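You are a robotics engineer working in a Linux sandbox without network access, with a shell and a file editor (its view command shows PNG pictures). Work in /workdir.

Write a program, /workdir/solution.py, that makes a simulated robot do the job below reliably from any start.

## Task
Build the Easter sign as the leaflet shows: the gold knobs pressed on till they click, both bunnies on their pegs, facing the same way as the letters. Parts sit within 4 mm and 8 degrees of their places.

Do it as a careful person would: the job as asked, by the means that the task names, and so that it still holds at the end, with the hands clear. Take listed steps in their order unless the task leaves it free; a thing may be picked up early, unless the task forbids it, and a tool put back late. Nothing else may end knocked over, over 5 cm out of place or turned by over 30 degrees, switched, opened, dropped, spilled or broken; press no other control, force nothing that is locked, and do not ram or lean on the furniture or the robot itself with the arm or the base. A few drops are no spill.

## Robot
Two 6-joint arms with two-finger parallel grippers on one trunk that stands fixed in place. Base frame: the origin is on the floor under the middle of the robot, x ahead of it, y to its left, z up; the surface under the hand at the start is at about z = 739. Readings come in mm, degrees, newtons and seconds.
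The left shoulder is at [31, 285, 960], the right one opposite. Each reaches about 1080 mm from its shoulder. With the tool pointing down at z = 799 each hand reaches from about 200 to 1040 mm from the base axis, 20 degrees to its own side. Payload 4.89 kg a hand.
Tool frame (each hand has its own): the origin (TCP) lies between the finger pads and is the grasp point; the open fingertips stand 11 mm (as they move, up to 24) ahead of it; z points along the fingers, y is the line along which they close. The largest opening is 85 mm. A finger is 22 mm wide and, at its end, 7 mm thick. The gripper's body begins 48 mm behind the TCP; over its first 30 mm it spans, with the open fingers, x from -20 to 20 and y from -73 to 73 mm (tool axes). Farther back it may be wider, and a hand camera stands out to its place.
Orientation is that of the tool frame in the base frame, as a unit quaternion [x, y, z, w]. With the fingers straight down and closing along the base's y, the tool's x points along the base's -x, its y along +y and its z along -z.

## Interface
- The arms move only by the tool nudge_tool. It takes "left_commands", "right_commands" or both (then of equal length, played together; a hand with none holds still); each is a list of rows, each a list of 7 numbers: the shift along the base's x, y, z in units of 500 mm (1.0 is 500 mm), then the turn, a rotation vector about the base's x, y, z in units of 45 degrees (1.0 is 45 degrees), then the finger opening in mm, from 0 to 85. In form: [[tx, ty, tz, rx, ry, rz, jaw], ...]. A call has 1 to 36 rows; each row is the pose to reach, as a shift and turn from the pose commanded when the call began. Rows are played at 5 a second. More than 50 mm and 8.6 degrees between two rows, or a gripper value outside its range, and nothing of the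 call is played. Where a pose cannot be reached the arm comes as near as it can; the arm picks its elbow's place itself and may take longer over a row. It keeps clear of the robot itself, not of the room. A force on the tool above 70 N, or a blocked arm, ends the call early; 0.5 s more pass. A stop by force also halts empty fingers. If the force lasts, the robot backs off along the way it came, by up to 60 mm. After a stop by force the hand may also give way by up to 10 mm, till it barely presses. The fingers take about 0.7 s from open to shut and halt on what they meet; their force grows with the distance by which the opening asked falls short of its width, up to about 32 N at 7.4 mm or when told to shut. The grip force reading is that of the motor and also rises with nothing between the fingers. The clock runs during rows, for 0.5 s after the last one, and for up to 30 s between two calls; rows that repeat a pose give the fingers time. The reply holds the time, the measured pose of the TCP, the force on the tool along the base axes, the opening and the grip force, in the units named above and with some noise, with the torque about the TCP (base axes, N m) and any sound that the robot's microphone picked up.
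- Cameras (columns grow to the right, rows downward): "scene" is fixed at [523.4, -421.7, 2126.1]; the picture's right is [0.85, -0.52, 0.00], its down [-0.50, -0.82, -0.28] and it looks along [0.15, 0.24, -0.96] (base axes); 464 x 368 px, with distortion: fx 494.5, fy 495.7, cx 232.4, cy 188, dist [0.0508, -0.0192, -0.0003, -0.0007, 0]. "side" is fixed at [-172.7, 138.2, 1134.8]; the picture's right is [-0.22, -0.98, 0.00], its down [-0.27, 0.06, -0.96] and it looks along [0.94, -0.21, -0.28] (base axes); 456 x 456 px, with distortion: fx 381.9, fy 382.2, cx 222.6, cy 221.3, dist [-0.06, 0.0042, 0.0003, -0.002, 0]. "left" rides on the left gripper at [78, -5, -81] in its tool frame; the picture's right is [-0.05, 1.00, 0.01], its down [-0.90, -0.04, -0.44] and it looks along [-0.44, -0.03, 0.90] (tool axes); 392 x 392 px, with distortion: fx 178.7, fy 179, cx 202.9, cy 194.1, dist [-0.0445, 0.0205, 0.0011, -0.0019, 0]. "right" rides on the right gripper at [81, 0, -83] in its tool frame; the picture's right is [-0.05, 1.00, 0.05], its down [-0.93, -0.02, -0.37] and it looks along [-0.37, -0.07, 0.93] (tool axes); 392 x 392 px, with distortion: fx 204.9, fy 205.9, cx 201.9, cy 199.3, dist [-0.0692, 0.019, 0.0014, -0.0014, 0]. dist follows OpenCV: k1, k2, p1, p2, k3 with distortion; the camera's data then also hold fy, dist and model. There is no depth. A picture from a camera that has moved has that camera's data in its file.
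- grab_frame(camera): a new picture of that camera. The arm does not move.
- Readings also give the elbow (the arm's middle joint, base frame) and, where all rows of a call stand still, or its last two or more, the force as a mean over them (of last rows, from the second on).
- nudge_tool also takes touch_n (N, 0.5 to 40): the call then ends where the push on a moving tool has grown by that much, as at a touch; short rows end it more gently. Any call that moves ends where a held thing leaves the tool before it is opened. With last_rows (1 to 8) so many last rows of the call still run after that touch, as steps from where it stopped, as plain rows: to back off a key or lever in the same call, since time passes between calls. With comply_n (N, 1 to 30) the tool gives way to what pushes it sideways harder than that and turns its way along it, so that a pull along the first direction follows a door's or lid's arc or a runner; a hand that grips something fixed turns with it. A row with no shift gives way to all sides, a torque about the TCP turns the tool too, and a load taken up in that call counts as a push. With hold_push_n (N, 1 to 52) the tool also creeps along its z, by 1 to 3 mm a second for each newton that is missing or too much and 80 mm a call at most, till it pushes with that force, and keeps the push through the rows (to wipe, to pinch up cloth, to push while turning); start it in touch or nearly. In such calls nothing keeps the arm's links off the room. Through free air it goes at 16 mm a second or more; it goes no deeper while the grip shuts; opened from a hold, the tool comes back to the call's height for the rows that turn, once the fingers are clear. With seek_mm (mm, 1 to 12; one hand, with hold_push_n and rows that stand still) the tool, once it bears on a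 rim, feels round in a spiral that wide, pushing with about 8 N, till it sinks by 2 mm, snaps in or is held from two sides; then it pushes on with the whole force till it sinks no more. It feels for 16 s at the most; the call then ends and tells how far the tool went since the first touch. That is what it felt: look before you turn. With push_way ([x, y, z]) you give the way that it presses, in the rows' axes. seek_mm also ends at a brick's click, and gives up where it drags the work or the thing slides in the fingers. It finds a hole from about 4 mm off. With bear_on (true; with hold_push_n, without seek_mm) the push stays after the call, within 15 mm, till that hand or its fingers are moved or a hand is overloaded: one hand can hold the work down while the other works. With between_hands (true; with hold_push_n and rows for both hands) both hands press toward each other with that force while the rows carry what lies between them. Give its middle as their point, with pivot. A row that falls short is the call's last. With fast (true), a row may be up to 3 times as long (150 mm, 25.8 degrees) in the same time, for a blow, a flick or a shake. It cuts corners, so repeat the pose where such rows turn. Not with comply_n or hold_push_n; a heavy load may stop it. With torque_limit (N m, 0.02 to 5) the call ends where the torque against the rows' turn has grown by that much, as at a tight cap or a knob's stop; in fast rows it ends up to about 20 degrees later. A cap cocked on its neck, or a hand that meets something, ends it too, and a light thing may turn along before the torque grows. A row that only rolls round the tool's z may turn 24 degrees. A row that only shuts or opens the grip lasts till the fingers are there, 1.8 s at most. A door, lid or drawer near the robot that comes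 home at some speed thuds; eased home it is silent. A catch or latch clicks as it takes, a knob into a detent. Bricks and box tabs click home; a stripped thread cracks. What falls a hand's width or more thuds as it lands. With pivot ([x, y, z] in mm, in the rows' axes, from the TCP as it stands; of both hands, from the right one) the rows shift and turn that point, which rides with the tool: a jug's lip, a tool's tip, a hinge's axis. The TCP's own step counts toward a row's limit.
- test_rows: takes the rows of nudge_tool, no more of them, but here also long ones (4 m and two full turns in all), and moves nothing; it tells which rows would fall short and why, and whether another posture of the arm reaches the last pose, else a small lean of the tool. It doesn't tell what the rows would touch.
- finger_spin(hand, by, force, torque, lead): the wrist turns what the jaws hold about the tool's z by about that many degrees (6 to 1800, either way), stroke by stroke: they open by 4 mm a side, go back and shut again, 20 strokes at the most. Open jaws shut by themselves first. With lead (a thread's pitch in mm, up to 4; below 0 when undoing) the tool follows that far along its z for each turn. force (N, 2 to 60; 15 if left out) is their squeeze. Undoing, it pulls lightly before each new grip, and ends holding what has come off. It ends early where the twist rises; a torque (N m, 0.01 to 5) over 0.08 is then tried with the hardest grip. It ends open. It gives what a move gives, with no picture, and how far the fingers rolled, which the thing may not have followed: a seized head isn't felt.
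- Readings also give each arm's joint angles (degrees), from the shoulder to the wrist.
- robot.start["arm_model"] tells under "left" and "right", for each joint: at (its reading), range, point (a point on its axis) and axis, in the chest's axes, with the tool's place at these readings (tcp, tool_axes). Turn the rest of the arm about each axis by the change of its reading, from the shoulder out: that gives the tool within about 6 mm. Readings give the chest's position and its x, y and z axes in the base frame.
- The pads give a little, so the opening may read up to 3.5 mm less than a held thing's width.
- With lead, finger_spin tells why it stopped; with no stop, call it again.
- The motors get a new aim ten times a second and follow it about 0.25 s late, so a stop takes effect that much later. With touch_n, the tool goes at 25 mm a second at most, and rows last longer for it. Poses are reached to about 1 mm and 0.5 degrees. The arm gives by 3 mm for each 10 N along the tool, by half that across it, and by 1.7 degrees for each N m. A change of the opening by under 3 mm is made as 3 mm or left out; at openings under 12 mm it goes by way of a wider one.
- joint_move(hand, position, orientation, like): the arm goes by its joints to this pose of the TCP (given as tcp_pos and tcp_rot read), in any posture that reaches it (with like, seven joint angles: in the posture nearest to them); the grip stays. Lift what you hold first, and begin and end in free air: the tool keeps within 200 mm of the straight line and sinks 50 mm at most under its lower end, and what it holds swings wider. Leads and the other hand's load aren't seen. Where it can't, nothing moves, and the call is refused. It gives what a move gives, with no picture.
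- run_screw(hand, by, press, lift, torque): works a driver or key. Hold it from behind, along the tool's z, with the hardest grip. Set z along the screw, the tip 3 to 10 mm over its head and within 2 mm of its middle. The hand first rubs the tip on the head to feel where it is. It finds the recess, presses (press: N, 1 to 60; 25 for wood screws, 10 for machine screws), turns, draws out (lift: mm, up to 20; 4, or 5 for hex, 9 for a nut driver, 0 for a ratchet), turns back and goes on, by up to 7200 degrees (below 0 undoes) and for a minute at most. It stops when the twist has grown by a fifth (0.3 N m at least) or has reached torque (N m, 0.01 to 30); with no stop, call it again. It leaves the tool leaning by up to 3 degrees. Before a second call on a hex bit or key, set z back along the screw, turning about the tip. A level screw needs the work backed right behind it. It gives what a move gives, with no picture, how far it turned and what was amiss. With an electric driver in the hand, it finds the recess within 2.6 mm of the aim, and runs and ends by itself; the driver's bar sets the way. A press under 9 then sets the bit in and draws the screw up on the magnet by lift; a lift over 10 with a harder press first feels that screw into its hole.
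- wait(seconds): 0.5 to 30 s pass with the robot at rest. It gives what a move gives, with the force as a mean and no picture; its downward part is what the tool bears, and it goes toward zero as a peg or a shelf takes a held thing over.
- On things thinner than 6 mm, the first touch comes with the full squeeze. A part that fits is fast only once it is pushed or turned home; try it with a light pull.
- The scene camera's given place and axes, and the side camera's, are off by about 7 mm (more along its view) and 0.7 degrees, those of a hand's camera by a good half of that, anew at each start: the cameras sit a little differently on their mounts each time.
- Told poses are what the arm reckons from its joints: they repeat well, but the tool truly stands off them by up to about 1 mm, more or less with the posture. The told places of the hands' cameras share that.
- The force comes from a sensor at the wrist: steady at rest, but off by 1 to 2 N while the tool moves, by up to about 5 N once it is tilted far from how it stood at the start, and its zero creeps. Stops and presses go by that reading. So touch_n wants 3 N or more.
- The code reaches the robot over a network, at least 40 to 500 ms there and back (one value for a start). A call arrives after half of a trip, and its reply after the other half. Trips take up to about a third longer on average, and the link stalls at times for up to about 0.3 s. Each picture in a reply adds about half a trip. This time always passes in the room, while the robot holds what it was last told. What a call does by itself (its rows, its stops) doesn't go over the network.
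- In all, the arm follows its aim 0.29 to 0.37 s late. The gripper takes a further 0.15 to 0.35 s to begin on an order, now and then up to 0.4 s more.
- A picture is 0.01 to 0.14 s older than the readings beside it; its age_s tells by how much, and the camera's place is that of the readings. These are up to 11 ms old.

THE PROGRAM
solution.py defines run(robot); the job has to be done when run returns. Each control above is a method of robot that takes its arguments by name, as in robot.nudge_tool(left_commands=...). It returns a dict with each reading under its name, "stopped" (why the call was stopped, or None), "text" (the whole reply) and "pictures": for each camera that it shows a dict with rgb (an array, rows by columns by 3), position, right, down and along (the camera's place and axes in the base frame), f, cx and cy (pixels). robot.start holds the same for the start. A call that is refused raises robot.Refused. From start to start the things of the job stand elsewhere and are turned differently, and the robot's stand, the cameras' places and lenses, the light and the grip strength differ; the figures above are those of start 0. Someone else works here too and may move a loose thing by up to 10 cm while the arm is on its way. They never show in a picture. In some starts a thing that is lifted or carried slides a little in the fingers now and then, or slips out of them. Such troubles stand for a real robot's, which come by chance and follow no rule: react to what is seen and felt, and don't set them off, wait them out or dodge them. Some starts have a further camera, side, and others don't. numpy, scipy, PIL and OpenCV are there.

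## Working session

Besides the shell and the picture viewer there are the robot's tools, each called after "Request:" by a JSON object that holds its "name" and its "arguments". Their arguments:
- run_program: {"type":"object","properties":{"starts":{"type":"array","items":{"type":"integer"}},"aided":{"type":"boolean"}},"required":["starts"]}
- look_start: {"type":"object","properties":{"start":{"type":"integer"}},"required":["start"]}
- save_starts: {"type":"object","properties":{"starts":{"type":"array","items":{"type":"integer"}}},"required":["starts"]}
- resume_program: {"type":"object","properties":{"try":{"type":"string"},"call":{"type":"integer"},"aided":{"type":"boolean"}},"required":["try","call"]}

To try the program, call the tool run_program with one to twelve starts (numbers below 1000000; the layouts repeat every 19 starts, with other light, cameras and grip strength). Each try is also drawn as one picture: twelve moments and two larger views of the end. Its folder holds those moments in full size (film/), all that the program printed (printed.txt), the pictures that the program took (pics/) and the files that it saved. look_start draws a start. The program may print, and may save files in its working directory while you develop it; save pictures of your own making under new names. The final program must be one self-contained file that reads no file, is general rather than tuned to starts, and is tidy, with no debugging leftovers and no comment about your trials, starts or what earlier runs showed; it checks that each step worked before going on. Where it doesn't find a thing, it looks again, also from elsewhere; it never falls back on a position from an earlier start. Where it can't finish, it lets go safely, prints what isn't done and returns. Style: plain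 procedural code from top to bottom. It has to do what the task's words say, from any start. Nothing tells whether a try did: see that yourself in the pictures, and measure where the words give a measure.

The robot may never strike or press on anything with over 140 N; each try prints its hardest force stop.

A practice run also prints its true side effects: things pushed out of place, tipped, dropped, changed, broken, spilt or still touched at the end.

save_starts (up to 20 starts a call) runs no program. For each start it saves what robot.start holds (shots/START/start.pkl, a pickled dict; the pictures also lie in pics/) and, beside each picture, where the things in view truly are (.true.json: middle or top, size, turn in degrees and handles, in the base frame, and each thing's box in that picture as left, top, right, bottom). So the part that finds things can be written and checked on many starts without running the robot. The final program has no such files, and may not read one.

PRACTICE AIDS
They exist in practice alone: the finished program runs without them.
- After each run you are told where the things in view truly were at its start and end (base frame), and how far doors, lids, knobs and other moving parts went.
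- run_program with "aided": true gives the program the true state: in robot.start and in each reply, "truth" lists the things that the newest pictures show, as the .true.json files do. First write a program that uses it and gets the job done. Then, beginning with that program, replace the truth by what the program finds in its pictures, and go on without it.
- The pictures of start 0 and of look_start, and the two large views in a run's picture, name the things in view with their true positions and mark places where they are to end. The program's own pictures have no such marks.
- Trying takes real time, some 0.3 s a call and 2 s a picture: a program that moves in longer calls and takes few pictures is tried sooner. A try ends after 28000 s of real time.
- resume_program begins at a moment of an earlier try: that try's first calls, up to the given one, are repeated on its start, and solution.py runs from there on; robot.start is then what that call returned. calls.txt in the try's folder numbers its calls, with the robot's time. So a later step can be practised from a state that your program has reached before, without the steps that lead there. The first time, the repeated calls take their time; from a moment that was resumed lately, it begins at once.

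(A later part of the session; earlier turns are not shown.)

```bash
cd /workdir && wc -l src/*.py && awk 'length>120 && !/# DEV/' src/*.py && cat src/g_plan.py
```

```text
  193 src/a_geom.py
  113 src/b_parts.py
  176 src/c_vision.py
  331 src/d_motion.py
  309 src/e_find.py
  170 src/f_setup.py
  154 src/g_plan.py
  308 src/h_handle.py
  131 src/i_run.py
 1885 total


# ---------------------------------------------------------------- choosing a grasp

def pinches(kind, shape, scale):
    """The direction, middle, width and cost of each way to pinch a part. A bunny may have to be taken any way round."""
    found = [(np.eye(3)[axis], np.multiply(point, scale), width * scale, cost)
             for axis, point, width, cost in GRIPS[kind]]
    for across in unit(egg((0, 0, 0), 1, count=200))[:100 * (kind == "bunny")]:
        low, high = shape["corners"][np.argsort(shape["corners"] @ across)[[0, -1]]]
        skew = np.linalg.norm(np.cross(high - low, across))
        if skew < 13:
            found.append((across, (low + high) / 2, (high - low) @ across, 35 + 2 * skew))
    return found


def list_grasps(kind, shape, scale):
    """Poses of the tool in a part's frame, the widths between the pads, and costs that grow as the hold gets poor."""
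    bites = {"knob": (6, 4.5), "bunny": (9, 7.5, 6, 4.5)}.get(kind, np.arange(9, -10, -1.5))
    grasps = []
    for across, point, width, cost in pinches(kind, shape, scale):
        level = shift(*point) @ aligning((0, 1, 0), across)
        pads = [(x, side * (0.475 * width - 0.8), tip_reach(width) - z)
                for side in (-1, 1) for x in range(-10, 11, 2) for z in range(1, 24, 2)]
        for angle, bite, aside in itertools.product(range(0, 360, 15), bites, (0, -6, 6)):
            pose = level @ turn(y=angle) @ shift(aside, 0, bite - tip_reach(width))
            area = 4 * (depth_inside(shape, carry(pose, pads)).max(1) > 0).reshape(2, -1).sum(1).min()
            if area >= 20:
                poorness = 9 - bite + abs(aside) + 1000 / area
                grasps += [(pose @ turn(z=roll), width, cost + poorness) for roll in (0, 180)]
    return [np.array(column) for column in zip(*grasps)]


def strain(job, hand, part, pose):
    """For each grasp on the part at a pose, a cost for the arm's posture, and for having failed there before."""
    grasps, widths, _ = job.grasps[part.kind]
    tools = pose @ grasps
    tilt = np.degrees(np.arccos(np.clip(-tools[:, 2, 2], -1, 1)))
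    wrist = np.linalg.norm((tools[:, :3, 3] - 242 * tools[:, :3, 2] - shoulder(job, hand))[:, :2], axis=1)
    roll = tools[:, :3, 1] @ pointing(bearing(job, hand, pose[:3, 3]))[:3, 1]
    crossing = max(0.0, pose[0, 3] * (1 if hand == "left" else -1))
    cost = (tilt / 4 + tilt ** 2 / 150 + 2 * (1 - roll) + 60 * np.maximum(-roll - 0.7, 0) + crossing / 10
            + np.maximum(abs(wrist - 570) - 190, 0) / 5)
    for tried in job.tried:
        cost += 20 * much_like(tools, tried)
    tips = tools[:, 2, 3] + np.vectorize(tip_reach)(widths) * tools[:, 2, 2] - 11 * abs(tools[:, 2, 0])
    floor = carry(pose, part.shape["corners"])[:, 2].min() - (8 if part.kind in ("knob", "rail") else 0)
    return np.where((tilt < 78) & (abs(tools[:, 2, 1]) < 0.62) & (tips > floor), cost, np.inf)


def finger_room(job, hand, pose, width, around):
    """The opening that leaves the fingers most room on their way down to a pose, and a cost for a tight fit."""
    best, choice = 0.7, None
    for margin in (10, 6, 4, 2.5):
        jaw = min(85, round(width + 2 * margin))
        if margin > best and leeway(job, hand, [pose], gripper_skin(jaw), around) > 0.6:
            way_down = [moved(pose, height * UP) for height in (6, 20, 45, 100)]
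            gap = leeway(job, hand, way_down, gripper_skin(jaw), around, best)
            if min(gap, 6) > best:
                best, choice = min(gap, 6), jaw
    return choice, 2.5 * (6 - best) ** 2 if choice else np.inf


def best_move(job, part, start, ends, hands=HANDS):
    """The cheapest way to take a part from a pose to one of some others with one grasp, or None."""
    count = SYMMETRY.get(part.kind, 1)
    stations = [[pose @ turn(z=360 * k / count) for pose in poses for k in range(count)] for poses in ([start], ends)]
    grasps, widths, hold = job.grasps[part.kind]
    costs = [np.array([[strain(job, hand, part, pose) for hand in hands] for pose in poses]) for poses in stations]
    total = hold + costs[0].min(0) + costs[1].min(0)
    around, jaws = obstacles(job, but=part), {}
    hulls = [[obstacle(carry(pose, part.shape["bulk"])) for pose in poses] for poses in stations]
    while np.isfinite(total.min()):
        h, g = np.unravel_index(total.argmin(), total.shape)
        keys = [(end, costs[end][:, h, g].argmin(), h, g) for end in (0, 1)]
        untried = [key for key in keys if key not in jaws]
        if not untried:
            return SimpleNamespace(cost=total[h, g], hand=hands[h], grasp=grasps[g], width=widths[g],
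                                   start=stations[0][keys[0][1]], end=stations[1][keys[1][1]],
                                   jaws=[jaws[key] for key in keys])
        end, k = untried[0][:2]
        jaws[untried[0]], extra = finger_room(job, hands[h], stations[end][k] @ grasps[g], widths[g],
                                              around + [hulls[end][k]])
        costs[end][k, h, g] += extra
        total[h, g] = hold[g] + costs[0][:, h, g].min() + costs[1][:, h, g].min()
    return None


def upstanding(job, part):
    """The obstacles that rise above the mat, but for a part."""
    return [thing for thing in obstacles(job, but=part) if thing[2][2] > MAT_Z * job.scale + 1]


def set_downs(job, part, rest, yaws):
    """Poses of the part on the clearest spots of the mat, in front of the base. The rail needs a whole strip.

    A knob is so low that slanting fingers reach the mat a little before it does.
    """
    around = upstanding(job, part)
    probe = np.array([(x, 0, 5, 0) for x in (range(-140, 141, 20) if part.kind == "rail" else [0])])
    spots = [job.mat @ shift(*np.multiply((x, y, MAT_Z), job.scale))
             for x in range(-300, 301, 30) for y in (-200, -170)]
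    spots.sort(key=lambda spot: abs(spot[0, 3] - rest[0, 3] / 2) / 30 - clearance(probe, spot, around, 60))
    spots = [spots[0], next(spot for spot in spots if apart(spot, spots[0])[0] > 100 or part.kind == "rail")]
    corners, drop = carry(rest, part.shape["corners"]), 4.5 if part.kind == "knob" else 0.5
    centred = moved(rest, -np.r_[carry(rest, part.shape["middle"])[:2], corners[:, 2].min() - drop])
    return [spot @ turn(z=yaw) @ centred for spot in spots for yaw in yaws]


def knob_stations(job, part, goal):
    """Where a knob may go next, each set of poses with a cost for the detour.

    Its tilt is hard to see, but one that leans a little rights itself on the mat. One that lies hole up
    is first laid on its side, best with its top against the rail's cradle, which keeps it from rolling back.
    """
    here, tipped = shift(*part.pose[:3, 3]), lean(part.pose)
    choices = [(0, [goal])] if tipped < 10 and here[2, 3] < 40 else []
    choices.append((60, set_downs(job, part, here, [0])))
    if tipped > 45:
        chocked = [job.mat @ shift(*np.multiply((x, -162.3, MAT_Z + 16), job.scale)) @ turn(x=-90) for x in (-70, 70)]
        choices += [(80, set_downs(job, part, here @ turn(x=20), range(0, 360, 45))),
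                    (160, [pose for pose in chocked if apart(pose, here)[0] > 20]),
                    (300, set_downs(job, part, here @ turn(x=90), (-90, 90, 180)))]
    return choices


def part_stations(job, part, goal):
    """Where any other part may go next: to its goal, else onto its foot on the mat, else to lie handily there.

    A rail that lies on its edge is set down leaning, so that it settles on its face.
    """
    here, tipped = shift(*part.pose[:3, 3]), lean(part.pose)
    choices = [(0, [goal])]
    if part.kind == "rail":
        return choices + [(60, set_downs(job, part, here @ turn(x=57 * (tipped > 45)), (0, 180)))]
    if part.kind != "picket":
        choices.append((60, set_downs(job, part, here, range(0, 360 // SYMMETRY.get(part.kind, 1), 30))))
    if tipped > 45:
        righting = unit(np.cross(part.pose[:3, 2], UP) + 0.1 * part.pose[:3, 0]) * min(90, tipped - 60)
        rest = levelled(part.shape, moved(part.pose, 0, righting * (tipped > 120)))
        toward_reader = -90 - np.degrees(np.arctan2(rest[1, 2], rest[0, 2]))
        choices.append((150 + 100 * part.staged, set_downs(job, part, rest, toward_reader + np.array([-30, 0, 30]))))
    return choices


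def plan(job, part, goal, hands=HANDS):
    """The best next move for a part on the way to its goal, or None."""
    best = None
    for detour, ends in (knob_stations if part.kind == "knob" else part_stations)(job, part, goal):
        if best is None or best.cost > detour:
            move = best_move(job, part, part.pose, ends, hands)
            if move and (best is None or move.cost + detour < best.cost):
                best, move.cost, move.final = move, move.cost + detour, detour == 0
    return best
```

```bash
cd /workdir && cat src/a_geom.py src/b_parts.py src/d_motion.py build.py
```

```text
"""Builds the Easter sign: posts, rail, knobs, pickets, letters, bunnies.

Lengths are mm and angles degrees. Poses are 4 x 4 matrices. The sign's own frame has its origin
in the middle of the base's top, x to the reader's right, y toward the leaflet and z up.
"""
import functools
import itertools
from types import SimpleNamespace

import cv2
import numpy as np
from scipy import ndimage
from scipy.sparse.csgraph import dijkstra
from scipy.spatial import ConvexHull
from scipy.spatial.transform import Rotation

HANDS = ("left", "right")
UP = np.array([0.0, 0.0, 1.0])


# ---------------------------------------------------------------- poses

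def shift(x=0.0, y=0.0, z=0.0):
    pose = np.eye(4)
    pose[:3, 3] = x, y, z
    return pose


def turn(x=0.0, y=0.0, z=0.0):
    pose = np.eye(4)
    pose[:3, :3] = cv2.Rodrigues(np.radians([x, y, z]))[0]
    return pose


def frame(axes, origin):
    pose = shift(*origin)
    pose[:3, :3] = axes
    return pose


def aligning(start, end):
    """The shortest turn that takes one direction to another."""
    return frame(Rotation.align_vectors([end], [start])[0].as_matrix(), (0, 0, 0))


def twist(step):
    return shift(*step[:3]) @ turn(*step[3:6])


def inverse(pose):
    return np.linalg.inv(pose)


def carry(pose, points):
    return np.asarray(points, float) @ pose[:3, :3].T + pose[:3, 3]


def unit(vectors):
    return vectors / np.maximum(np.linalg.norm(vectors, axis=-1, keepdims=True), 1e-9)


def difference(start, end):
    """The shift and the rotation vector, along the outer axes, that take start to end."""
    rotation = Rotation.from_matrix(end[:3, :3] @ start[:3, :3].T)
    return end[:3, 3] - start[:3, 3], rotation.as_rotvec(degrees=True)


def apart(start, end):
    return tuple(float(np.linalg.norm(part)) for part in difference(start, end))


def moved(pose, way, rotation=(0.0, 0.0, 0.0)):
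    return frame(turn(*rotation)[:3, :3] @ pose[:3, :3], pose[:3, 3] + way)


def steps(start, end, stride, swing):
    way, rotation = difference(start, end)
    count = int(max(np.linalg.norm(way) / stride, np.linalg.norm(rotation) / swing)) + 1
    return [moved(start, way * k / count, rotation * k / count) for k in range(1, count + 1)]


def lean(pose):
    return float(np.degrees(np.arccos(np.clip(pose[2, 2], -1, 1))))


# ---------------------------------------------------------------- shapes, as unions of convex pieces

def box(x0, x1, y0, y1, z0, z1):
    return np.array(list(itertools.product((x0, x1), (y0, y1), (z0, z1))), float)


def stack(*levels):
    """A piece through rectangles (half width, half depth, z)."""
    return np.array([(a * x, b * y, z) for x, y, z in levels for a in (-1, 1) for b in (-1, 1)], float)


def circle(x, y, radius, z, count=16):
    angles = np.arange(count) * 2 * np.pi / count
    return np.c_[x + radius * np.cos(angles), y + radius * np.sin(angles), np.full(count, float(z))]


def rectangle(x, y, width, depth, z):
    return np.array([(x + a * width / 2, y + b * depth / 2, z) for a, b in ((-1, -1), (1, -1), (1, 1), (-1, 1))])


def lathe(*levels):
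    """A round piece through circles (radius, z)."""
    return np.vstack([circle(0, 0, radius, z) for radius, z in levels])


def prism(outline, half_depth=6.0):
    return np.array([(x, y, z) for x, z in outline for y in (-half_depth, half_depth)], float)


def stroke(path, width=8.5):
    """The pieces of a letter's stroke along a path of points (x, z)."""
    path = np.array(path, float)
    along = unit(np.diff(path, axis=0))[np.r_[0, 0:len(path) - 1, -1]]
    mitre = unit(along[:-1] + along[1:])
    half = mitre[:, ::-1] * (1, -1) * width / 2 / (mitre * along[1:]).sum(1, keepdims=True)
    return [prism(np.vstack([(path - half)[k:k + 2], (path + half)[k:k + 2]])) for k in range(len(path) - 1)]


def egg(middle, radii, rotation=(0.0, 0.0, 0.0), count=120):
    k = np.arange(count) + 0.5
    z = 1 - 2 * k / count
    ball = np.c_[np.sqrt(1 - z * z) * np.cos(2.39996 * k), np.sqrt(1 - z * z) * np.sin(2.39996 * k), z]
    return carry(shift(*middle) @ turn(*rotation), ball * radii * (1 + 1.4 / count))


def depth_inside(shape, points):
    """How deep each point lies in each piece; below zero outside."""
    heights = points @ shape["planes"][:, :3].T + shape["planes"][:, 3]
    return -np.maximum.reduceat(heights, shape["first"], axis=1)


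def make_shape(pieces, rims=(), spacing=2.0, trim=()):
    """Pieces, their face planes, and points along all edges with the normals of the faces that meet there.

    Rims are the outlines of holes in faces that look up. Pieces listed in trim have a colour of their own.
    """
    planes, samples = [], []

    def sample(a, b, left, right, owner):
        length = np.linalg.norm(b - a)
        count = max(1, int(length / spacing))
        for k in range(count):
            samples.append(np.r_[a + (b - a) * (k + 1) / (count + 1), (b - a) / length, left, right,
                                 owner, length / count])

    for owner, corners in enumerate(pieces):
        hull = ConvexHull(corners)
        planes.append(np.unique(hull.equations.round(5), axis=0))
        for face, (simplex, beside) in enumerate(zip(hull.simplices, hull.neighbors)):
            for k, other in enumerate(beside):
                left, right = hull.equations[face, :3], hull.equations[other, :3]
                if other > face and left @ right < 0.99999:
                    sample(corners[simplex[k - 1]], corners[simplex[k - 2]], left, right, owner)
    for rim in rims:
        for a, b in zip(rim, np.roll(rim, -1, axis=0)):
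            sample(a, b, UP, UP, -1)
    shape = {"pieces": list(pieces), "rims": list(rims), "trim": tuple(trim), "planes": np.vstack(planes),
             "first": np.cumsum([0] + [len(p) for p in planes[:-1]])}
    corners = np.vstack(pieces)
    shape["corners"] = corners[ConvexHull(corners).vertices]
    shape["bulk"] = corners[np.unique((corners @ egg((0, 0, 0), 1 / np.ptp(corners, axis=0), count=60).T).argmax(0))]
    shape["middle"] = (corners.min(0) + corners.max(0)) / 2
    shape["radius"] = np.linalg.norm(corners - shape["middle"], axis=1).max()
    samples = np.array(samples)
    points, left, right = samples[:, :3], samples[:, 6:9], samples[:, 9:12]
    is_trim = np.isin(np.arange(len(pieces)), trim)
    same_paint = is_trim[samples[:, 12].astype(int)][:, None] == is_trim
    buried = depth_inside(shape, points).max(1) > 0.3
    for a, b in ((left, right), (right, left)):
        beyond = points + 0.2 * unit(a - b * (a * b).sum(1, keepdims=True)) - 0.2 * b
        flush = (depth_inside(shape, beyond) > 0) & same_paint & (samples[:, 12:13] != np.arange(len(pieces)))
        buried |= flush.any(1)
    samples = samples[~buried | (samples[:, 12] < 0)]
    shape.update(points=samples[:, :3], along=samples[:, 3:6], left=samples[:, 6:9], right=samples[:, 9:12],
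                 owner=samples[:, 12].astype(int), length=samples[:, 13])
    return shape


def blocked(shape, starts, ways):
    """Which of the segments from starts along ways pass through the shape."""
    normals = shape["planes"][:, :3].T
    height = starts @ normals + shape["planes"][:, 3] + 0.12
    rate = ways @ normals
    rate[np.abs(rate) < 1e-9] = 1e-9
    cut = -height / rate
    enter = np.maximum.reduceat(np.where(rate < 0, cut, 0.0), shape["first"], axis=1)
    leave = np.minimum.reduceat(np.where(rate > 0, cut, 1.0), shape["first"], axis=1)
    return (np.maximum(enter, 0) < np.minimum(leave, 1)).any(1)


# ---------------------------------------------------------------- the kit, at its nominal size

FENCE_Y, LETTER_Y = 36.0, -26.0
POST_X = (-132.0, 132.0)
PICKET_X = (-92.0, -46.0, 0.0, 46.0, 92.0)
LETTER_X = (-105.0, -63.0, -21.0, 21.0, 63.0, 105.0)
MAT_Z, TABLE_Z = -26.0, -34.0
BASE_RIMS = ([rectangle(x, FENCE_Y, 17.05, 17.05, 0) for x in POST_X]
             + [rectangle(x, FENCE_Y, 27.3, 7.2, 0) for x in PICKET_X]
             + [rectangle(x, LETTER_Y, 35.4, 13.35, 0) for x in LETTER_X])
BASE_PLATE = box(-200, 200, -60, 60, MAT_Z, 0)
PEGS = ((-170.0, -12.0, 0.0), (170.0, -12.0, 0.0))
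SLOT_DEPTH, RAIL_Z, KNOB_Z, BUNNY_YAW = 14.0, 55.0, 63.0, 5.0
ENTRY = {"rail": 18, "knob": 10, "picket": KNOB_Z + SLOT_DEPTH, "bunny": 12}
TABLE, MAT = box(-642, 642, -287, 600, -70, TABLE_Z), box(-410.4, 410.4, -240, 90, TABLE_Z, MAT_Z)
HOLDERS = [box(237.3, 373.3, -112, 72, MAT_Z, -14), box(-294.2, -246.2, -134, 82, MAT_Z, -10),
           box(-382.5, -334.5, -36, 82, MAT_Z, -10), box(-75, -65, -140, -100, MAT_Z, -14),
           box(65, 75, -140, -100, MAT_Z, -14)]
TRAY_RIMS = [rectangle(x, y, 35.4, 13.4, -14) for x in (265.3, 345.3) for y in (-95, -20, 55)]
SEATS = {"picket": [(-270.4, 57.5 - 45 * k, MAT_Z) for k in range(5)],
         "post": [(-355.8, 50, MAT_Z), (-355.8, -15, MAT_Z)], "rail": [(0, -120, -14)],
         **dict.fromkeys("EASTR", [(*rim[:, :2].mean(0), MAT_Z) for rim in TRAY_RIMS])}
LEAFLET = np.array([(x, y, z) for x in (-210, 210) for y, z in ((0, 0), (148.5, 257.2), (185, -3))], float)
EASEL = np.vstack([LEAFLET, LEAFLET * (1, 1, 0) - 10 * UP])

# Name, kind and colour: log(red / green), log(blue / green) and log(brightness). The plainest to see come first.
WHITE, GOLD, PINK, PURPLE = (0.0, 0.0, 5.0), (0.18, -0.95, 4.45), (0.46, 0.23, 4.8), (0.17, 0.46, 4.8)
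KIT = ([("pink E", "E", PINK), ("purple E", "E", PURPLE), ("green S", "S", (-0.43, -0.28, 4.75)),
        ("blue T", "T", (-0.33, 0.25, 4.9)), ("yellow A", "A", (0.11, -0.88, 4.7)),
        ("orange R", "R", (0.41, -0.9, 4.55)), ("black bunny", "bunny", (-0.06, 0.02, 3.4))]
       + [("knob", "knob", GOLD)] * 2 + [("picket", "picket", WHITE)] * 5 + [("post", "post", WHITE)] * 2
       + [("rail", "rail", (0.11, -0.17, 5.2)), ("beige bunny", "bunny", (0.15, -0.26, 4.65))])
SYMMETRY = {"post": 4, "rail": 2, "knob": 12, "picket": 2, "A": 2, "T": 2}

# Where a part can be pinched: the axis along which the jaws close, the middle, the width and a cost.
LETTER_GRIPS = [(1, (0, 0, 40), 12, 0), (1, (0, 0, 56), 12, 5), (1, (0, 0, 9), 12, 20), (0, (0, 0, 11.5), 34, 20),
                (2, (0, 0, 30.75), 61.5, 35)]
GRIPS = {"post": [(1, (0, 0, 48), 16, 0), (1, (0, 0, 20), 16, 30)],
         "rail": [(1, (x, 0, 2), 20, abs(x) / 2) for x in (0, -30, 30)] + [(2, (0, 0, 4), 8, 20)],
         "knob": [(1, (0, 0, 8.6), 22.2, 0)], "bunny": [(0, (0, -5, 11.5), 35.6, 0), (0, (0, -17.7, 29), 27.8, 30)],
         "picket": [(1, (0, 0, 90), 6, 0), (1, (0, 0, 20), 6, 30)] + [(0, (0, 0, z), 26, 20) for z in (90, 55, 20)],
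         **dict.fromkeys("EASTR", LETTER_GRIPS)}


def kit_shapes(scale):
    """Each kind of part, upright and facing the reader, with the origin in the middle of its foot."""
    tab = stack((15.5, 4.5, 0), (17, 6, 1.8), (17, 6, 16))
    leg = prism([(-17, 16), (-8.2, 16), (2.7, 61.5), (-6.1, 61.5)])
    hook = np.array([(13.3, 13.2), (6.3, 18.2), (0, 18.7), (-6.3, 18), (-10.9, 13.9), (-11.4, 7.9), (-6.4, 2.6)])
    bowl = [(2.2 + 9.3 * np.cos(a), 47.6 + 9.6 * np.sin(a)) for a in np.radians(np.arange(90, -91, -30))]
    foot = egg((13.3, -14.6, 2), (4.2, 8.6, 5.6), (0, -9, 5), 30)
    bunny = [egg((0, 0.4, 8.5), (17.9, 20.6, 19.7), (10, 0, 0), 160),
             egg((0, -17.7, 29.1), (13.9, 14.9, 12.6), (16, 0, 0), 90),
             egg((2.8, -6.4, 47.1), (4.9, 6.6, 11.4), count=40), egg((-6, -0.5, 42.1), (3.9, 6, 6.5), (-21, 0, 0), 30),
             egg((0.8, 4, 43.7), (7.6, 5.2, 2.8), (-19, -5, 11), 30), egg((0, 20, 13.1), (5, 4.2, 4.7), count=24),
             egg((0, -30.8, 28.8), (2.3, 2.6, 2.6), count=14), egg((0, -18.6, 11.6), (10, 7, 5), count=24),
             foot, foot * (-1, 1, 1)]
    kinds = {
        "base": ([BASE_PLATE] + [lathe((5.2, 0), (5.2, 9), (3.6, 11.7)) + peg for peg in PEGS], BASE_RIMS, ()),
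        "mat": ([MAT] + HOLDERS, TRAY_RIMS, ()),
        "post": ([stack((6.5, 6.5, 0), (8, 8, 1.8), (8, 8, 69)), lathe((4, 69), (4, 85), (3, 87))], (), (1,)),
        "rail": ([box(-145, 145, -10, 10, 0, 8)],
                 [rectangle(x, 0, 27.6, 7.6, 8) for x in PICKET_X] + [circle(x, 0, 4.7, 8) for x in POST_X], ()),
        "knob": ([lathe(*[(11.25 * np.cos(a), 8.6 + 11.2 * np.sin(a)) for a in np.linspace(-0.875, 1.43, 9)])], (), ()),
        "picket": ([stack((11.5, 1.8, 0), (13, 3, 1.8), (13, 3, 105), (0.1, 3, 118))], (), ()),
        "E": ([tab, box(-15.7, -7, -6, 6, 16, 61.5), box(-7, 16.5, -6, 6, 52.9, 61.5),
               box(-7, 11.4, -6, 6, 34.3, 43.1), box(-7, 16.5, -6, 6, 16, 24.6)], (), (0,)),
        "A": ([tab, leg, leg * (-1, 1, 1), box(-8, 8, -6, 6, 26.1, 35.3)], (), (0,)),
        "S": ([tab] + stroke(np.vstack([hook, -hook[::-1]]) + (0, 38.8), 8.4), (), (0,)),
        "T": ([tab, box(-16.8, 16.8, -6, 6, 53, 61.5), box(-4.3, 4.3, -6, 6, 16, 53)], (), (0,)),
        "R": ([tab, box(-15.8, -7.2, -6, 6, 16, 61.5), prism([(-6, 37), (4.6, 37), (16.8, 16), (6.8, 16)])]
              + stroke([(-7.2, 57.2), *bowl, (-7.2, 38)], 8.6), (), (0,)),
        "bunny": ([np.maximum(piece, (-99, -99, 0)) for piece in bunny], (), ())}
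    return {kind: make_shape([piece * scale for piece in pieces], [rim * scale for rim in rims],
                             4.0 if rims else 2.0, trim) for kind, (pieces, rims, trim) in kinds.items()}


def bench_shape(shapes, mat_pose):
    """The base together with the mat and its holders."""
    pieces, rims = (shapes["base"][key] + [carry(mat_pose, item) for item in shapes["mat"][key]]
                    for key in ("pieces", "rims"))
    return make_shape(pieces, rims, 4.0)


# ---------------------------------------------------------------- the robot's own build

def tip_reach(jaw):
    """How far the fingertips stand ahead of the TCP."""
    return float(np.sqrt(57.5 ** 2 - (jaw / 2 - 5.7) ** 2) - 33.0)


def gripper_pieces(jaw):
    """Both pads, then the linkages, the body and the camera, in the tool frame."""
    half, tip = jaw / 2, tip_reach(jaw)
    knuckle = np.array([half + 7.5, tip - 44.5])
    heel = knuckle + (18, -6.5)
    swing = 0.699 - np.arcsin((knuckle[0] - 13.2) / 57.5)
    crank = np.array([30.6 + 31.8 * np.cos(swing - 0.129), -83.5 + 31.8 * np.sin(swing - 0.129)])

    def link(width, *ends):
        return np.vstack([np.roll(circle(y, z, 6.5, x, 8), 1, axis=1) for y, z in ends for x in (-width, width)])

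    finger = [box(-11, 11, half, half + 7.5, tip - 37.5, tip),
              box(-7.5, 7.5, half + 7, half + 14.5, knuckle[1], tip - 8),
              link(13.5, knuckle, heel), link(19.5, knuckle, (13.2, -77.5)),
              link(13.5, heel, crank), link(13.5, crank, (30.6, -83.5))]
    body = np.vstack([circle(0, 0, 40, -150), circle(0, 0, 40, -92), stack((30, 36, -66), (21, 21, -48))])
    return ([piece * (1, side, 1) for piece in finger for side in (1, -1)]
            + [body, box(-56, -30, -17, 17, -128, -82),
               prism([(62, -82), (96, -72), (106, -92), (98, -104), (70, -112)], 19),
               prism([(70, -90), (75, -110), (36, -132), (36, -105)], 10)])


# ---------------------------------------------------------------- reach and clearance
< truncated lines 310-317 >
... turned."""
    return turn(z=yaw) @ turn(x=tilt) @ frame([[0, -1, 0], [-1, 0, 0], [0, 0, -1]], (0, 0, 0))


def shoulder(job, hand):
    return carry(job.mount[hand], (60, 420 if hand == "left" else -420, 960))


def bearing(job, hand, point):
    """The yaw at which the hand looks away from its shoulder."""
    way = point - shoulder(job, hand)
    return np.degrees(np.arctan2(-way[0], way[1])) + (10 if hand == "left" else -10)


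def posture(job, hand, pose, margin=1):
    """Balls (x, y, z, radius) that cover the arm for a pose of the tool, or None if it is out of reach.

    Poses to stop at keep a margin from the joints' limits, so that there is always a way on from them.
    """
    side = 1 if hand == "left" else -1
    root, ahead = shoulder(job, hand), pose[:3, 2]
    wrist = pose[:3, 3] - 242 * ahead - root
    if np.hypot(*wrist[:2]) < 245 + 10 * margin:
        return None
    heading = np.arctan2(wrist[1], wrist[0]) + side * np.arcsin(134 / np.hypot(*wrist[:2]))
    out, across = turn(z=np.degrees(heading))[:3, :2].T
    link = unit(np.cross(ahead, across))
    bend = wrist - 100 * link
    span = np.hypot(bend @ out, bend[2])
    if (abs(span - 498) > 312 - 5 * margin or abs(side * ahead @ across + 0.03) > 0.88 - 0.02 * margin
            or pose[:3, 0] @ link > 0.978 - 0.02 * margin):
        return None
    pitch = np.arctan2(bend @ out, bend[2]) - np.arccos((425 ** 2 + span ** 2 - 392 ** 2) / (850 * span))
    elbow, end = 425 * (np.sin(pitch) * out + np.cos(pitch) * UP), bend + side * 127 * across
    balls = [(elbow, 72), ((elbow + end) / 2, 52), (elbow * 0.25 + end * 0.75, 52), (end, 83), (bend, 64),
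             ((bend + end) / 2, 52), (wrist, 64), (wrist + 50 * ahead, 50), (wrist + 90 * ahead, 50)]
    balls = np.array([[*(root + middle), radius] for middle, radius in balls])
    middles = carry(inverse(job.mount[hand]), balls[:, None, :3]) * (1, side, 1)
    gaps = np.linalg.norm(middles - np.clip(middles, OWN_BODY[:, 0], OWN_BODY[:, 1]), axis=2) - balls[:, 3:]
    return balls if gaps.min() > 5 * margin else None


def skin(pieces, spacing, padding=0.0):
    """Small balls along the edges and over the faces of pieces."""
    balls = []
    for piece in pieces:
        for a, b, c in piece[ConvexHull(piece).simplices]:
            count = int(np.linalg.norm([a - b, b - c, c - a], axis=1).max() / spacing) + 1
            balls += [a + ((b - a) * i + (c - a) * k) / count for i in range(count + 1) for k in range(count + 1 - i)]
    balls = np.array(balls)
    balls = np.vstack([balls[np.unique(np.round(balls / spacing), axis=0, return_index=True)[1]], *pieces])
    return np.c_[balls, np.full(len(balls), padding)]


@functools.lru_cache(maxsize=None)
def gripper_skin(jaw):
    pieces = gripper_pieces(jaw)
    return np.vstack([skin(pieces[:4], 4), skin(pieces[4:12], 7), skin(pieces[12:], 14, 3)])


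def obstacle(corners):
    return np.unique(ConvexHull(corners).equations.round(4), axis=0), corners.min(0), corners.max(0)


def obstacles(job, but=None):
    """The room's fixtures, the parts whose place is known, and the space in which a lost one may stand."""
    found = list(job.fixtures)
    for part in job.parts:
        if part.pose is not None and part is not but:
            found.append(obstacle(carry(part.pose, part.shape["bulk"])))
        if part.hint is not None:
            height = part.shape["corners"][:, 2].max()
            found.append(obstacle(box(-70, 70, -70, 70, MAT_Z, height) + part.hint * (1, 1, 0)))
    return found


def clearance(balls, pose, around, enough=30.0):
    points, radii = carry(pose, balls[:, :3]), balls[:, 3]
    low, high = points.min(0) - radii.max(), points.max(0) + radii.max()
    for planes, least, most in around:
        if (least - high).max() < enough and (low - most).max() < enough:
            enough = min(enough, ((planes[:, :3] @ points.T + planes[:, 3:]).max(0) - radii).min())
    return enough


def leeway(job, hand, poses, balls, around, least=0.0, margin=1):
    """The smallest gap that the hand's balls keep over some poses; below zero also if the arm can't get there."""
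    for pose in poses:
        arm = posture(job, hand, pose, margin)
        if arm is None or clearance(arm, np.eye(4), around, 1.0) < 0:
            return -99.0
    gap = 30.0
    for pose in poses:
        gap = clearance(balls, pose, around, gap)
        if gap < least:
            break
    return gap


def route(job, hand, start, goal, balls, gap):
    """Corners of a short free way, by places over both its ends and over the mat. None if there is none."""
    around, rises = obstacles(job), (0, 30, 60, 100, 150, 220)
    nodes = [moved(pose, rise * UP) for pose in (start, goal) for rise in rises]
    for point in itertools.product((-330, -110, 110, 330), (-190, -50), (140, 250)):
        nodes += [shift(*point) @ pointing(bearing(job, hand, np.array(point)) + roll) for roll in (-90, 0, 90)]
    places, axes = np.array(nodes)[:, :3, 3], np.array(nodes)[:, :3, :3].reshape(-1, 9)
    angles = np.arccos(np.clip(axes @ axes.T / 2 - 0.5, -1, 1))
    lengths = 30 + np.linalg.norm(places[:, None] - places, axis=2) + 60 * angles
    roomy = [leeway(job, hand, [node], balls, around, gap, 0) >= gap for node in nodes]

    @functools.lru_cache(maxsize=None)
    def free(a, b):
        if a // len(rises) == b // len(rises) < 2:
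            return leeway(job, hand, steps(nodes[a], nodes[b], 12, 8), balls, around * (a // len(rises)), 0, 0) > 0
        return roomy[a] and roomy[b] and leeway(job, hand, steps(nodes[a], nodes[b], 1.5 * gap, 0.8 * gap),
                                                balls, around, gap, 0) >= gap

    while True:
        onward = dijkstra(lengths, indices=len(rises), return_predecessors=True)[1]
        path = [0]
        while onward[path[-1]] >= 0:
            path.append(onward[path[-1]])
        barred = [(a, b) for a, b in zip(path, path[1:]) if not free(a, b)]
        if not barred:
            return [nodes[k] for k in path[1:]] or None
        for a, b in barred:
            lengths[b, a] = 0


# ---------------------------------------------------------------- moving and looking

DROOP, HOVER = 20.0, 24.0
SLIPPED = "left the tool"


def told_tool(job, hand):
    return frame(Rotation.from_quat(job.reply[hand + "_tcp_rot"]).as_matrix(), job.reply[hand + "_tcp_pos"])


def tool(job, hand):
    return job.mount[hand] @ told_tool(job, hand)


def opening(job, hand):
    return float(job.reply[hand + "_finger_gap"])


def force(job, hand):
    return job.mount[hand][:3, :3] @ job.reply.get(hand + "_mean force", job.reply[hand + "_wrist_force"])


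def listen(job):
    """A knob snaps as it goes on its dowel, and pops if it comes off."""
    job.clicks += "snap" in job.reply["text"] or "click" in job.reply["text"]
    for part in job.parts:
        if part.kind == "knob" and "pop" in job.reply["text"]:
            part.place = None


def drive(job, hand, corners, jaw=None, stride=35.0, swing=8.0, rest=2, **stops):
    """Takes the tool through some poses. True if nothing ended that early.

    Rows count from the pose that was last commanded, so job.aim keeps track of that one.
    """
    job.jaw[hand] = float(job.jaw[hand] if jaw is None else np.clip(jaw, 0, 85))
    start = job.mount[hand] @ job.aim[hand]
    poses = []
    for a, b in zip([start] + corners, corners):
        if max(apart(a, b)) > 0.01:
            leg = steps(a, b, stride, swing)
            poses += leg[:-1] + steps(([a] + leg)[-2], b, stride / 2, swing / 2)
    poses = (poses or [start]) + (poses or [start])[-1:] * rest
    whole = True
    while poses and whole:
        rows = []
        while poses and len(rows) < 36 and apart(start, poses[0])[1] < 165:
            way, rotation = np.array(difference(start, poses[0])) @ job.mount[hand][:3, :3]
            rows.append([*(way / 500).tolist(), *(rotation / 45).tolist(), job.jaw[hand]])
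            last = poses.pop(0)
        job.reply = job.robot.nudge_tool(**{hand + "_commands": rows}, **stops)
        whole = not job.reply["stopped"] and "out of reach" not in job.reply["text"]
        listen(job)
        line = unit(difference(start, last)[0])
        if not whole:
            last = moved(last, line * (difference(last, tool(job, hand))[0] @ line))
        way, rotation = difference(last, tool(job, hand))
        slack = 1.2 + (0.8 if whole else 0.3) * np.linalg.norm(force(job, hand))
        start = moved(last, way * (1 if np.linalg.norm(way) > slack else 0.1),
                      rotation * (1 if np.linalg.norm(rotation) > slack else 0.1))
        job.aim[hand] = inverse(job.mount[hand]) @ start
    return whole


def rise(job, hand, by, stride=10.0):
    drive(job, hand, [moved(tool(job, hand), by * UP)], stride=stride, rest=0)


def set_jaw(job, hand, jaw):
    """Changes the opening of empty fingers, at a height where they have room for that."""
    if jaw != job.jaw[hand]:
        swept = np.vstack([gripper_skin(round(gap)) for gap in np.linspace(job.jaw[hand], jaw, 4)])
        here, around = tool(job, hand), obstacles(job)
        lift = next((lift for lift in (0, 20, 40, 80) if clearance(swept, moved(here, lift * UP), around) > 6), 120)
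        if lift:
            rise(job, hand, lift, 20)
        drive(job, hand, [], jaw=jaw, rest=0)


def hand_balls(job, hand, pose):
    """The gripper and what it holds, which may have slid down between the fingers."""
    loads = [carry(part.held, part.shape["bulk"]) for part in job.parts if part.hand == hand]
    return np.vstack([gripper_skin(round(opening(job, hand)))]
                     + [skin([np.vstack([load, load - DROOP * pose[2, :3]])], 5) for load in loads])


def travel(job, hand, goal):
    """Goes to a pose through free air, with the other arm out of the way."""
    if job.busy not in (None, hand):
        park(job, job.busy)
    job.busy = hand
    start, balls = tool(job, hand), hand_balls(job, hand, goal)
    wide = route(job, hand, start, goal, balls, 10)
    path = wide or route(job, hand, start, goal, balls, 4)
    pace = {} if wide else {"stride": 10, "swing": 4}
    if not path or not drive(job, hand, path, **pace) or max(apart(tool(job, hand), goal)) > 5:
        reason = (job.reply["stopped"] or "it fell short") if path else "there is no free way"
        if SLIPPED not in reason:
            job.tried.append(goal)
        raise RuntimeError("the %s hand was held up: %s" % (hand, reason))


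def park(job, hand):
    side = 1 if hand == "left" else -1
    job.busy = hand
    for y in (340, 280, 220):
        pose = job.mount[hand] @ shift(350, side * y, 1130) @ turn(y=180)
        if leeway(job, hand, [pose], gripper_skin(84), job.fixtures) > 0:
            travel(job, hand, pose)
            break
    job.busy = None


def eye_pose(job, view):
    hand = view["hand"]
    return job.stand[hand] @ view["told"] @ inverse(job.told_eye[hand]) @ job.eye[hand]


def aim_view(job, view):
    """Sets a hand view's place from the calibration, trued up on the bench, and masks the gripper in it."""
    hand = view["hand"]
    view["camera"] = eye_pose(job, view)
    view["hidden"] = grow(silhouette(view, gripper_pieces(view["jaw"])[:13], inverse(job.eye[hand])), 3)
    view["cast"], drift = job.cast[hand], np.eye(4)
    if job.screens:
        wrist = view["camera"] @ inverse(job.eye[hand])
        view["screens"] = [(part.shape, wrist @ part.held if part.hand else part.pose) for part in job.parts
                           if part.hand == hand or part.pose is not None]
        drift = fit(*job.screens[0], [view], [0.3, 0.3, 0.3, 0.05, 0.05, 0.05], (1.5, 1, 1), shift(*wrist[:2, 3]))
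    job.mount[hand] = inverse(drift) @ job.stand[hand]
    view["camera"] = inverse(drift) @ view["camera"]
    view["tool"] = view["camera"] @ inverse(job.eye[hand])
    view["paper"] = grow(silhouette(view, [LEAFLET], inverse(view["camera"]) @ job.leaflet), 2)
    return view


def photograph(job, hand):
    """A picture from a hand that has come to rest."""
    for _ in range(3):
        view = make_view(job.robot.grab_frame(camera=hand)["pictures"][hand])
        view.update(hand=hand, jaw=opening(job, hand), told_eye=inverse(told_tool(job, hand)) @ view["told"])
        if apart(view["told_eye"], job.told_eye[hand])[0] < 0.6:
            break
        drive(job, hand, [])
    return aim_view(job, view)


def much_like(poses, other):
    """Whether poses of the tool are about the same as another one, but for their height."""
    return np.abs((poses - other)[..., :2, :] * (40, 40, 40, 1)).max(axis=(-2, -1)) < 15


def vantage(job, hand, aim, yaw, distance, slant, lowest=-20.0):
    """A free pose from which the hand's camera looks down on a point, leaning no more than it must."""
    around = obstacles(job)
    heading, balls = bearing(job, hand, aim), hand_balls(job, hand, pointing())
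    choices = itertools.product((0, 12, 24, 36, 48), (0, 20, 45, 80, 130), (0, -50, 50), (0, -25, 25))
    for tilt, back, aside, roll in sorted(choices, key=lambda c: c[0] + c[1] / 2 + abs(c[2]) / 20 + abs(c[3]) / 2):
        far = distance + back
        pose = (shift(*aim) @ turn(z=heading + aside) @ turn(x=tilt) @ pointing(yaw + roll - heading - aside)
                @ shift(slant * far - 80, 0, 82 - far))
        if (pose[2, 3] > lowest and not any(much_like(pose, tried) for tried in job.tried)
                and leeway(job, hand, [pose], balls, around, 15) >= 15):
            return pose
    return None


def survey(job, hand, offset=(0.0, 0.0), yaw=0.0, distance=290.0):
    """Pictures of the hand's half of the table."""
    set_jaw(job, hand, 85)
    views = []
    for x, y in ((90, -190), (250, -190), (410, -190), (410, -20), (410, 150), (270, 150), (250, -20), (90, 0)):
        aim = np.array([(x + offset[0]) * (-1 if hand == "left" else 1), y + offset[1], -20])
        pose = vantage(job, hand, aim, yaw, distance, 0.2, 140)
        if pose is not None:
            travel(job, hand, pose)
            views.append(photograph(job, hand))
    return views


def look_closely(job, point, hand=None, yaws=(-55, 55), distance=150.0, slant=0.45):
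    """Pictures of a point from different sides."""
    hand = hand or HANDS[int(point[0] > 0)]
    if not any(part.hand for part in job.parts):
        set_jaw(job, hand, 85)
    views = []
    for yaw in yaws:
        pose = vantage(job, hand, point, yaw, distance, slant)
        if pose is not None:
            travel(job, hand, pose)
            views.append(photograph(job, hand))
    return views
import glob,sys
s=''.join(open(f).read() for f in sorted(glob.glob('/workdir/src/*.py')))
if 'final' in sys.argv: s=''.join(l for l in s.splitlines(True) if '# DEV' not in l)
else: s+=open('/workdir/dev/harness.py').read()+open('/workdir/dev/tail.py').read()+''.join(open('/workdir/dev/'+f).read() for f in sys.argv[1:])
compile(s,'solution.py','exec');open('/workdir/solution.py','w').write(s);print(len(s.splitlines()),'lines')
```

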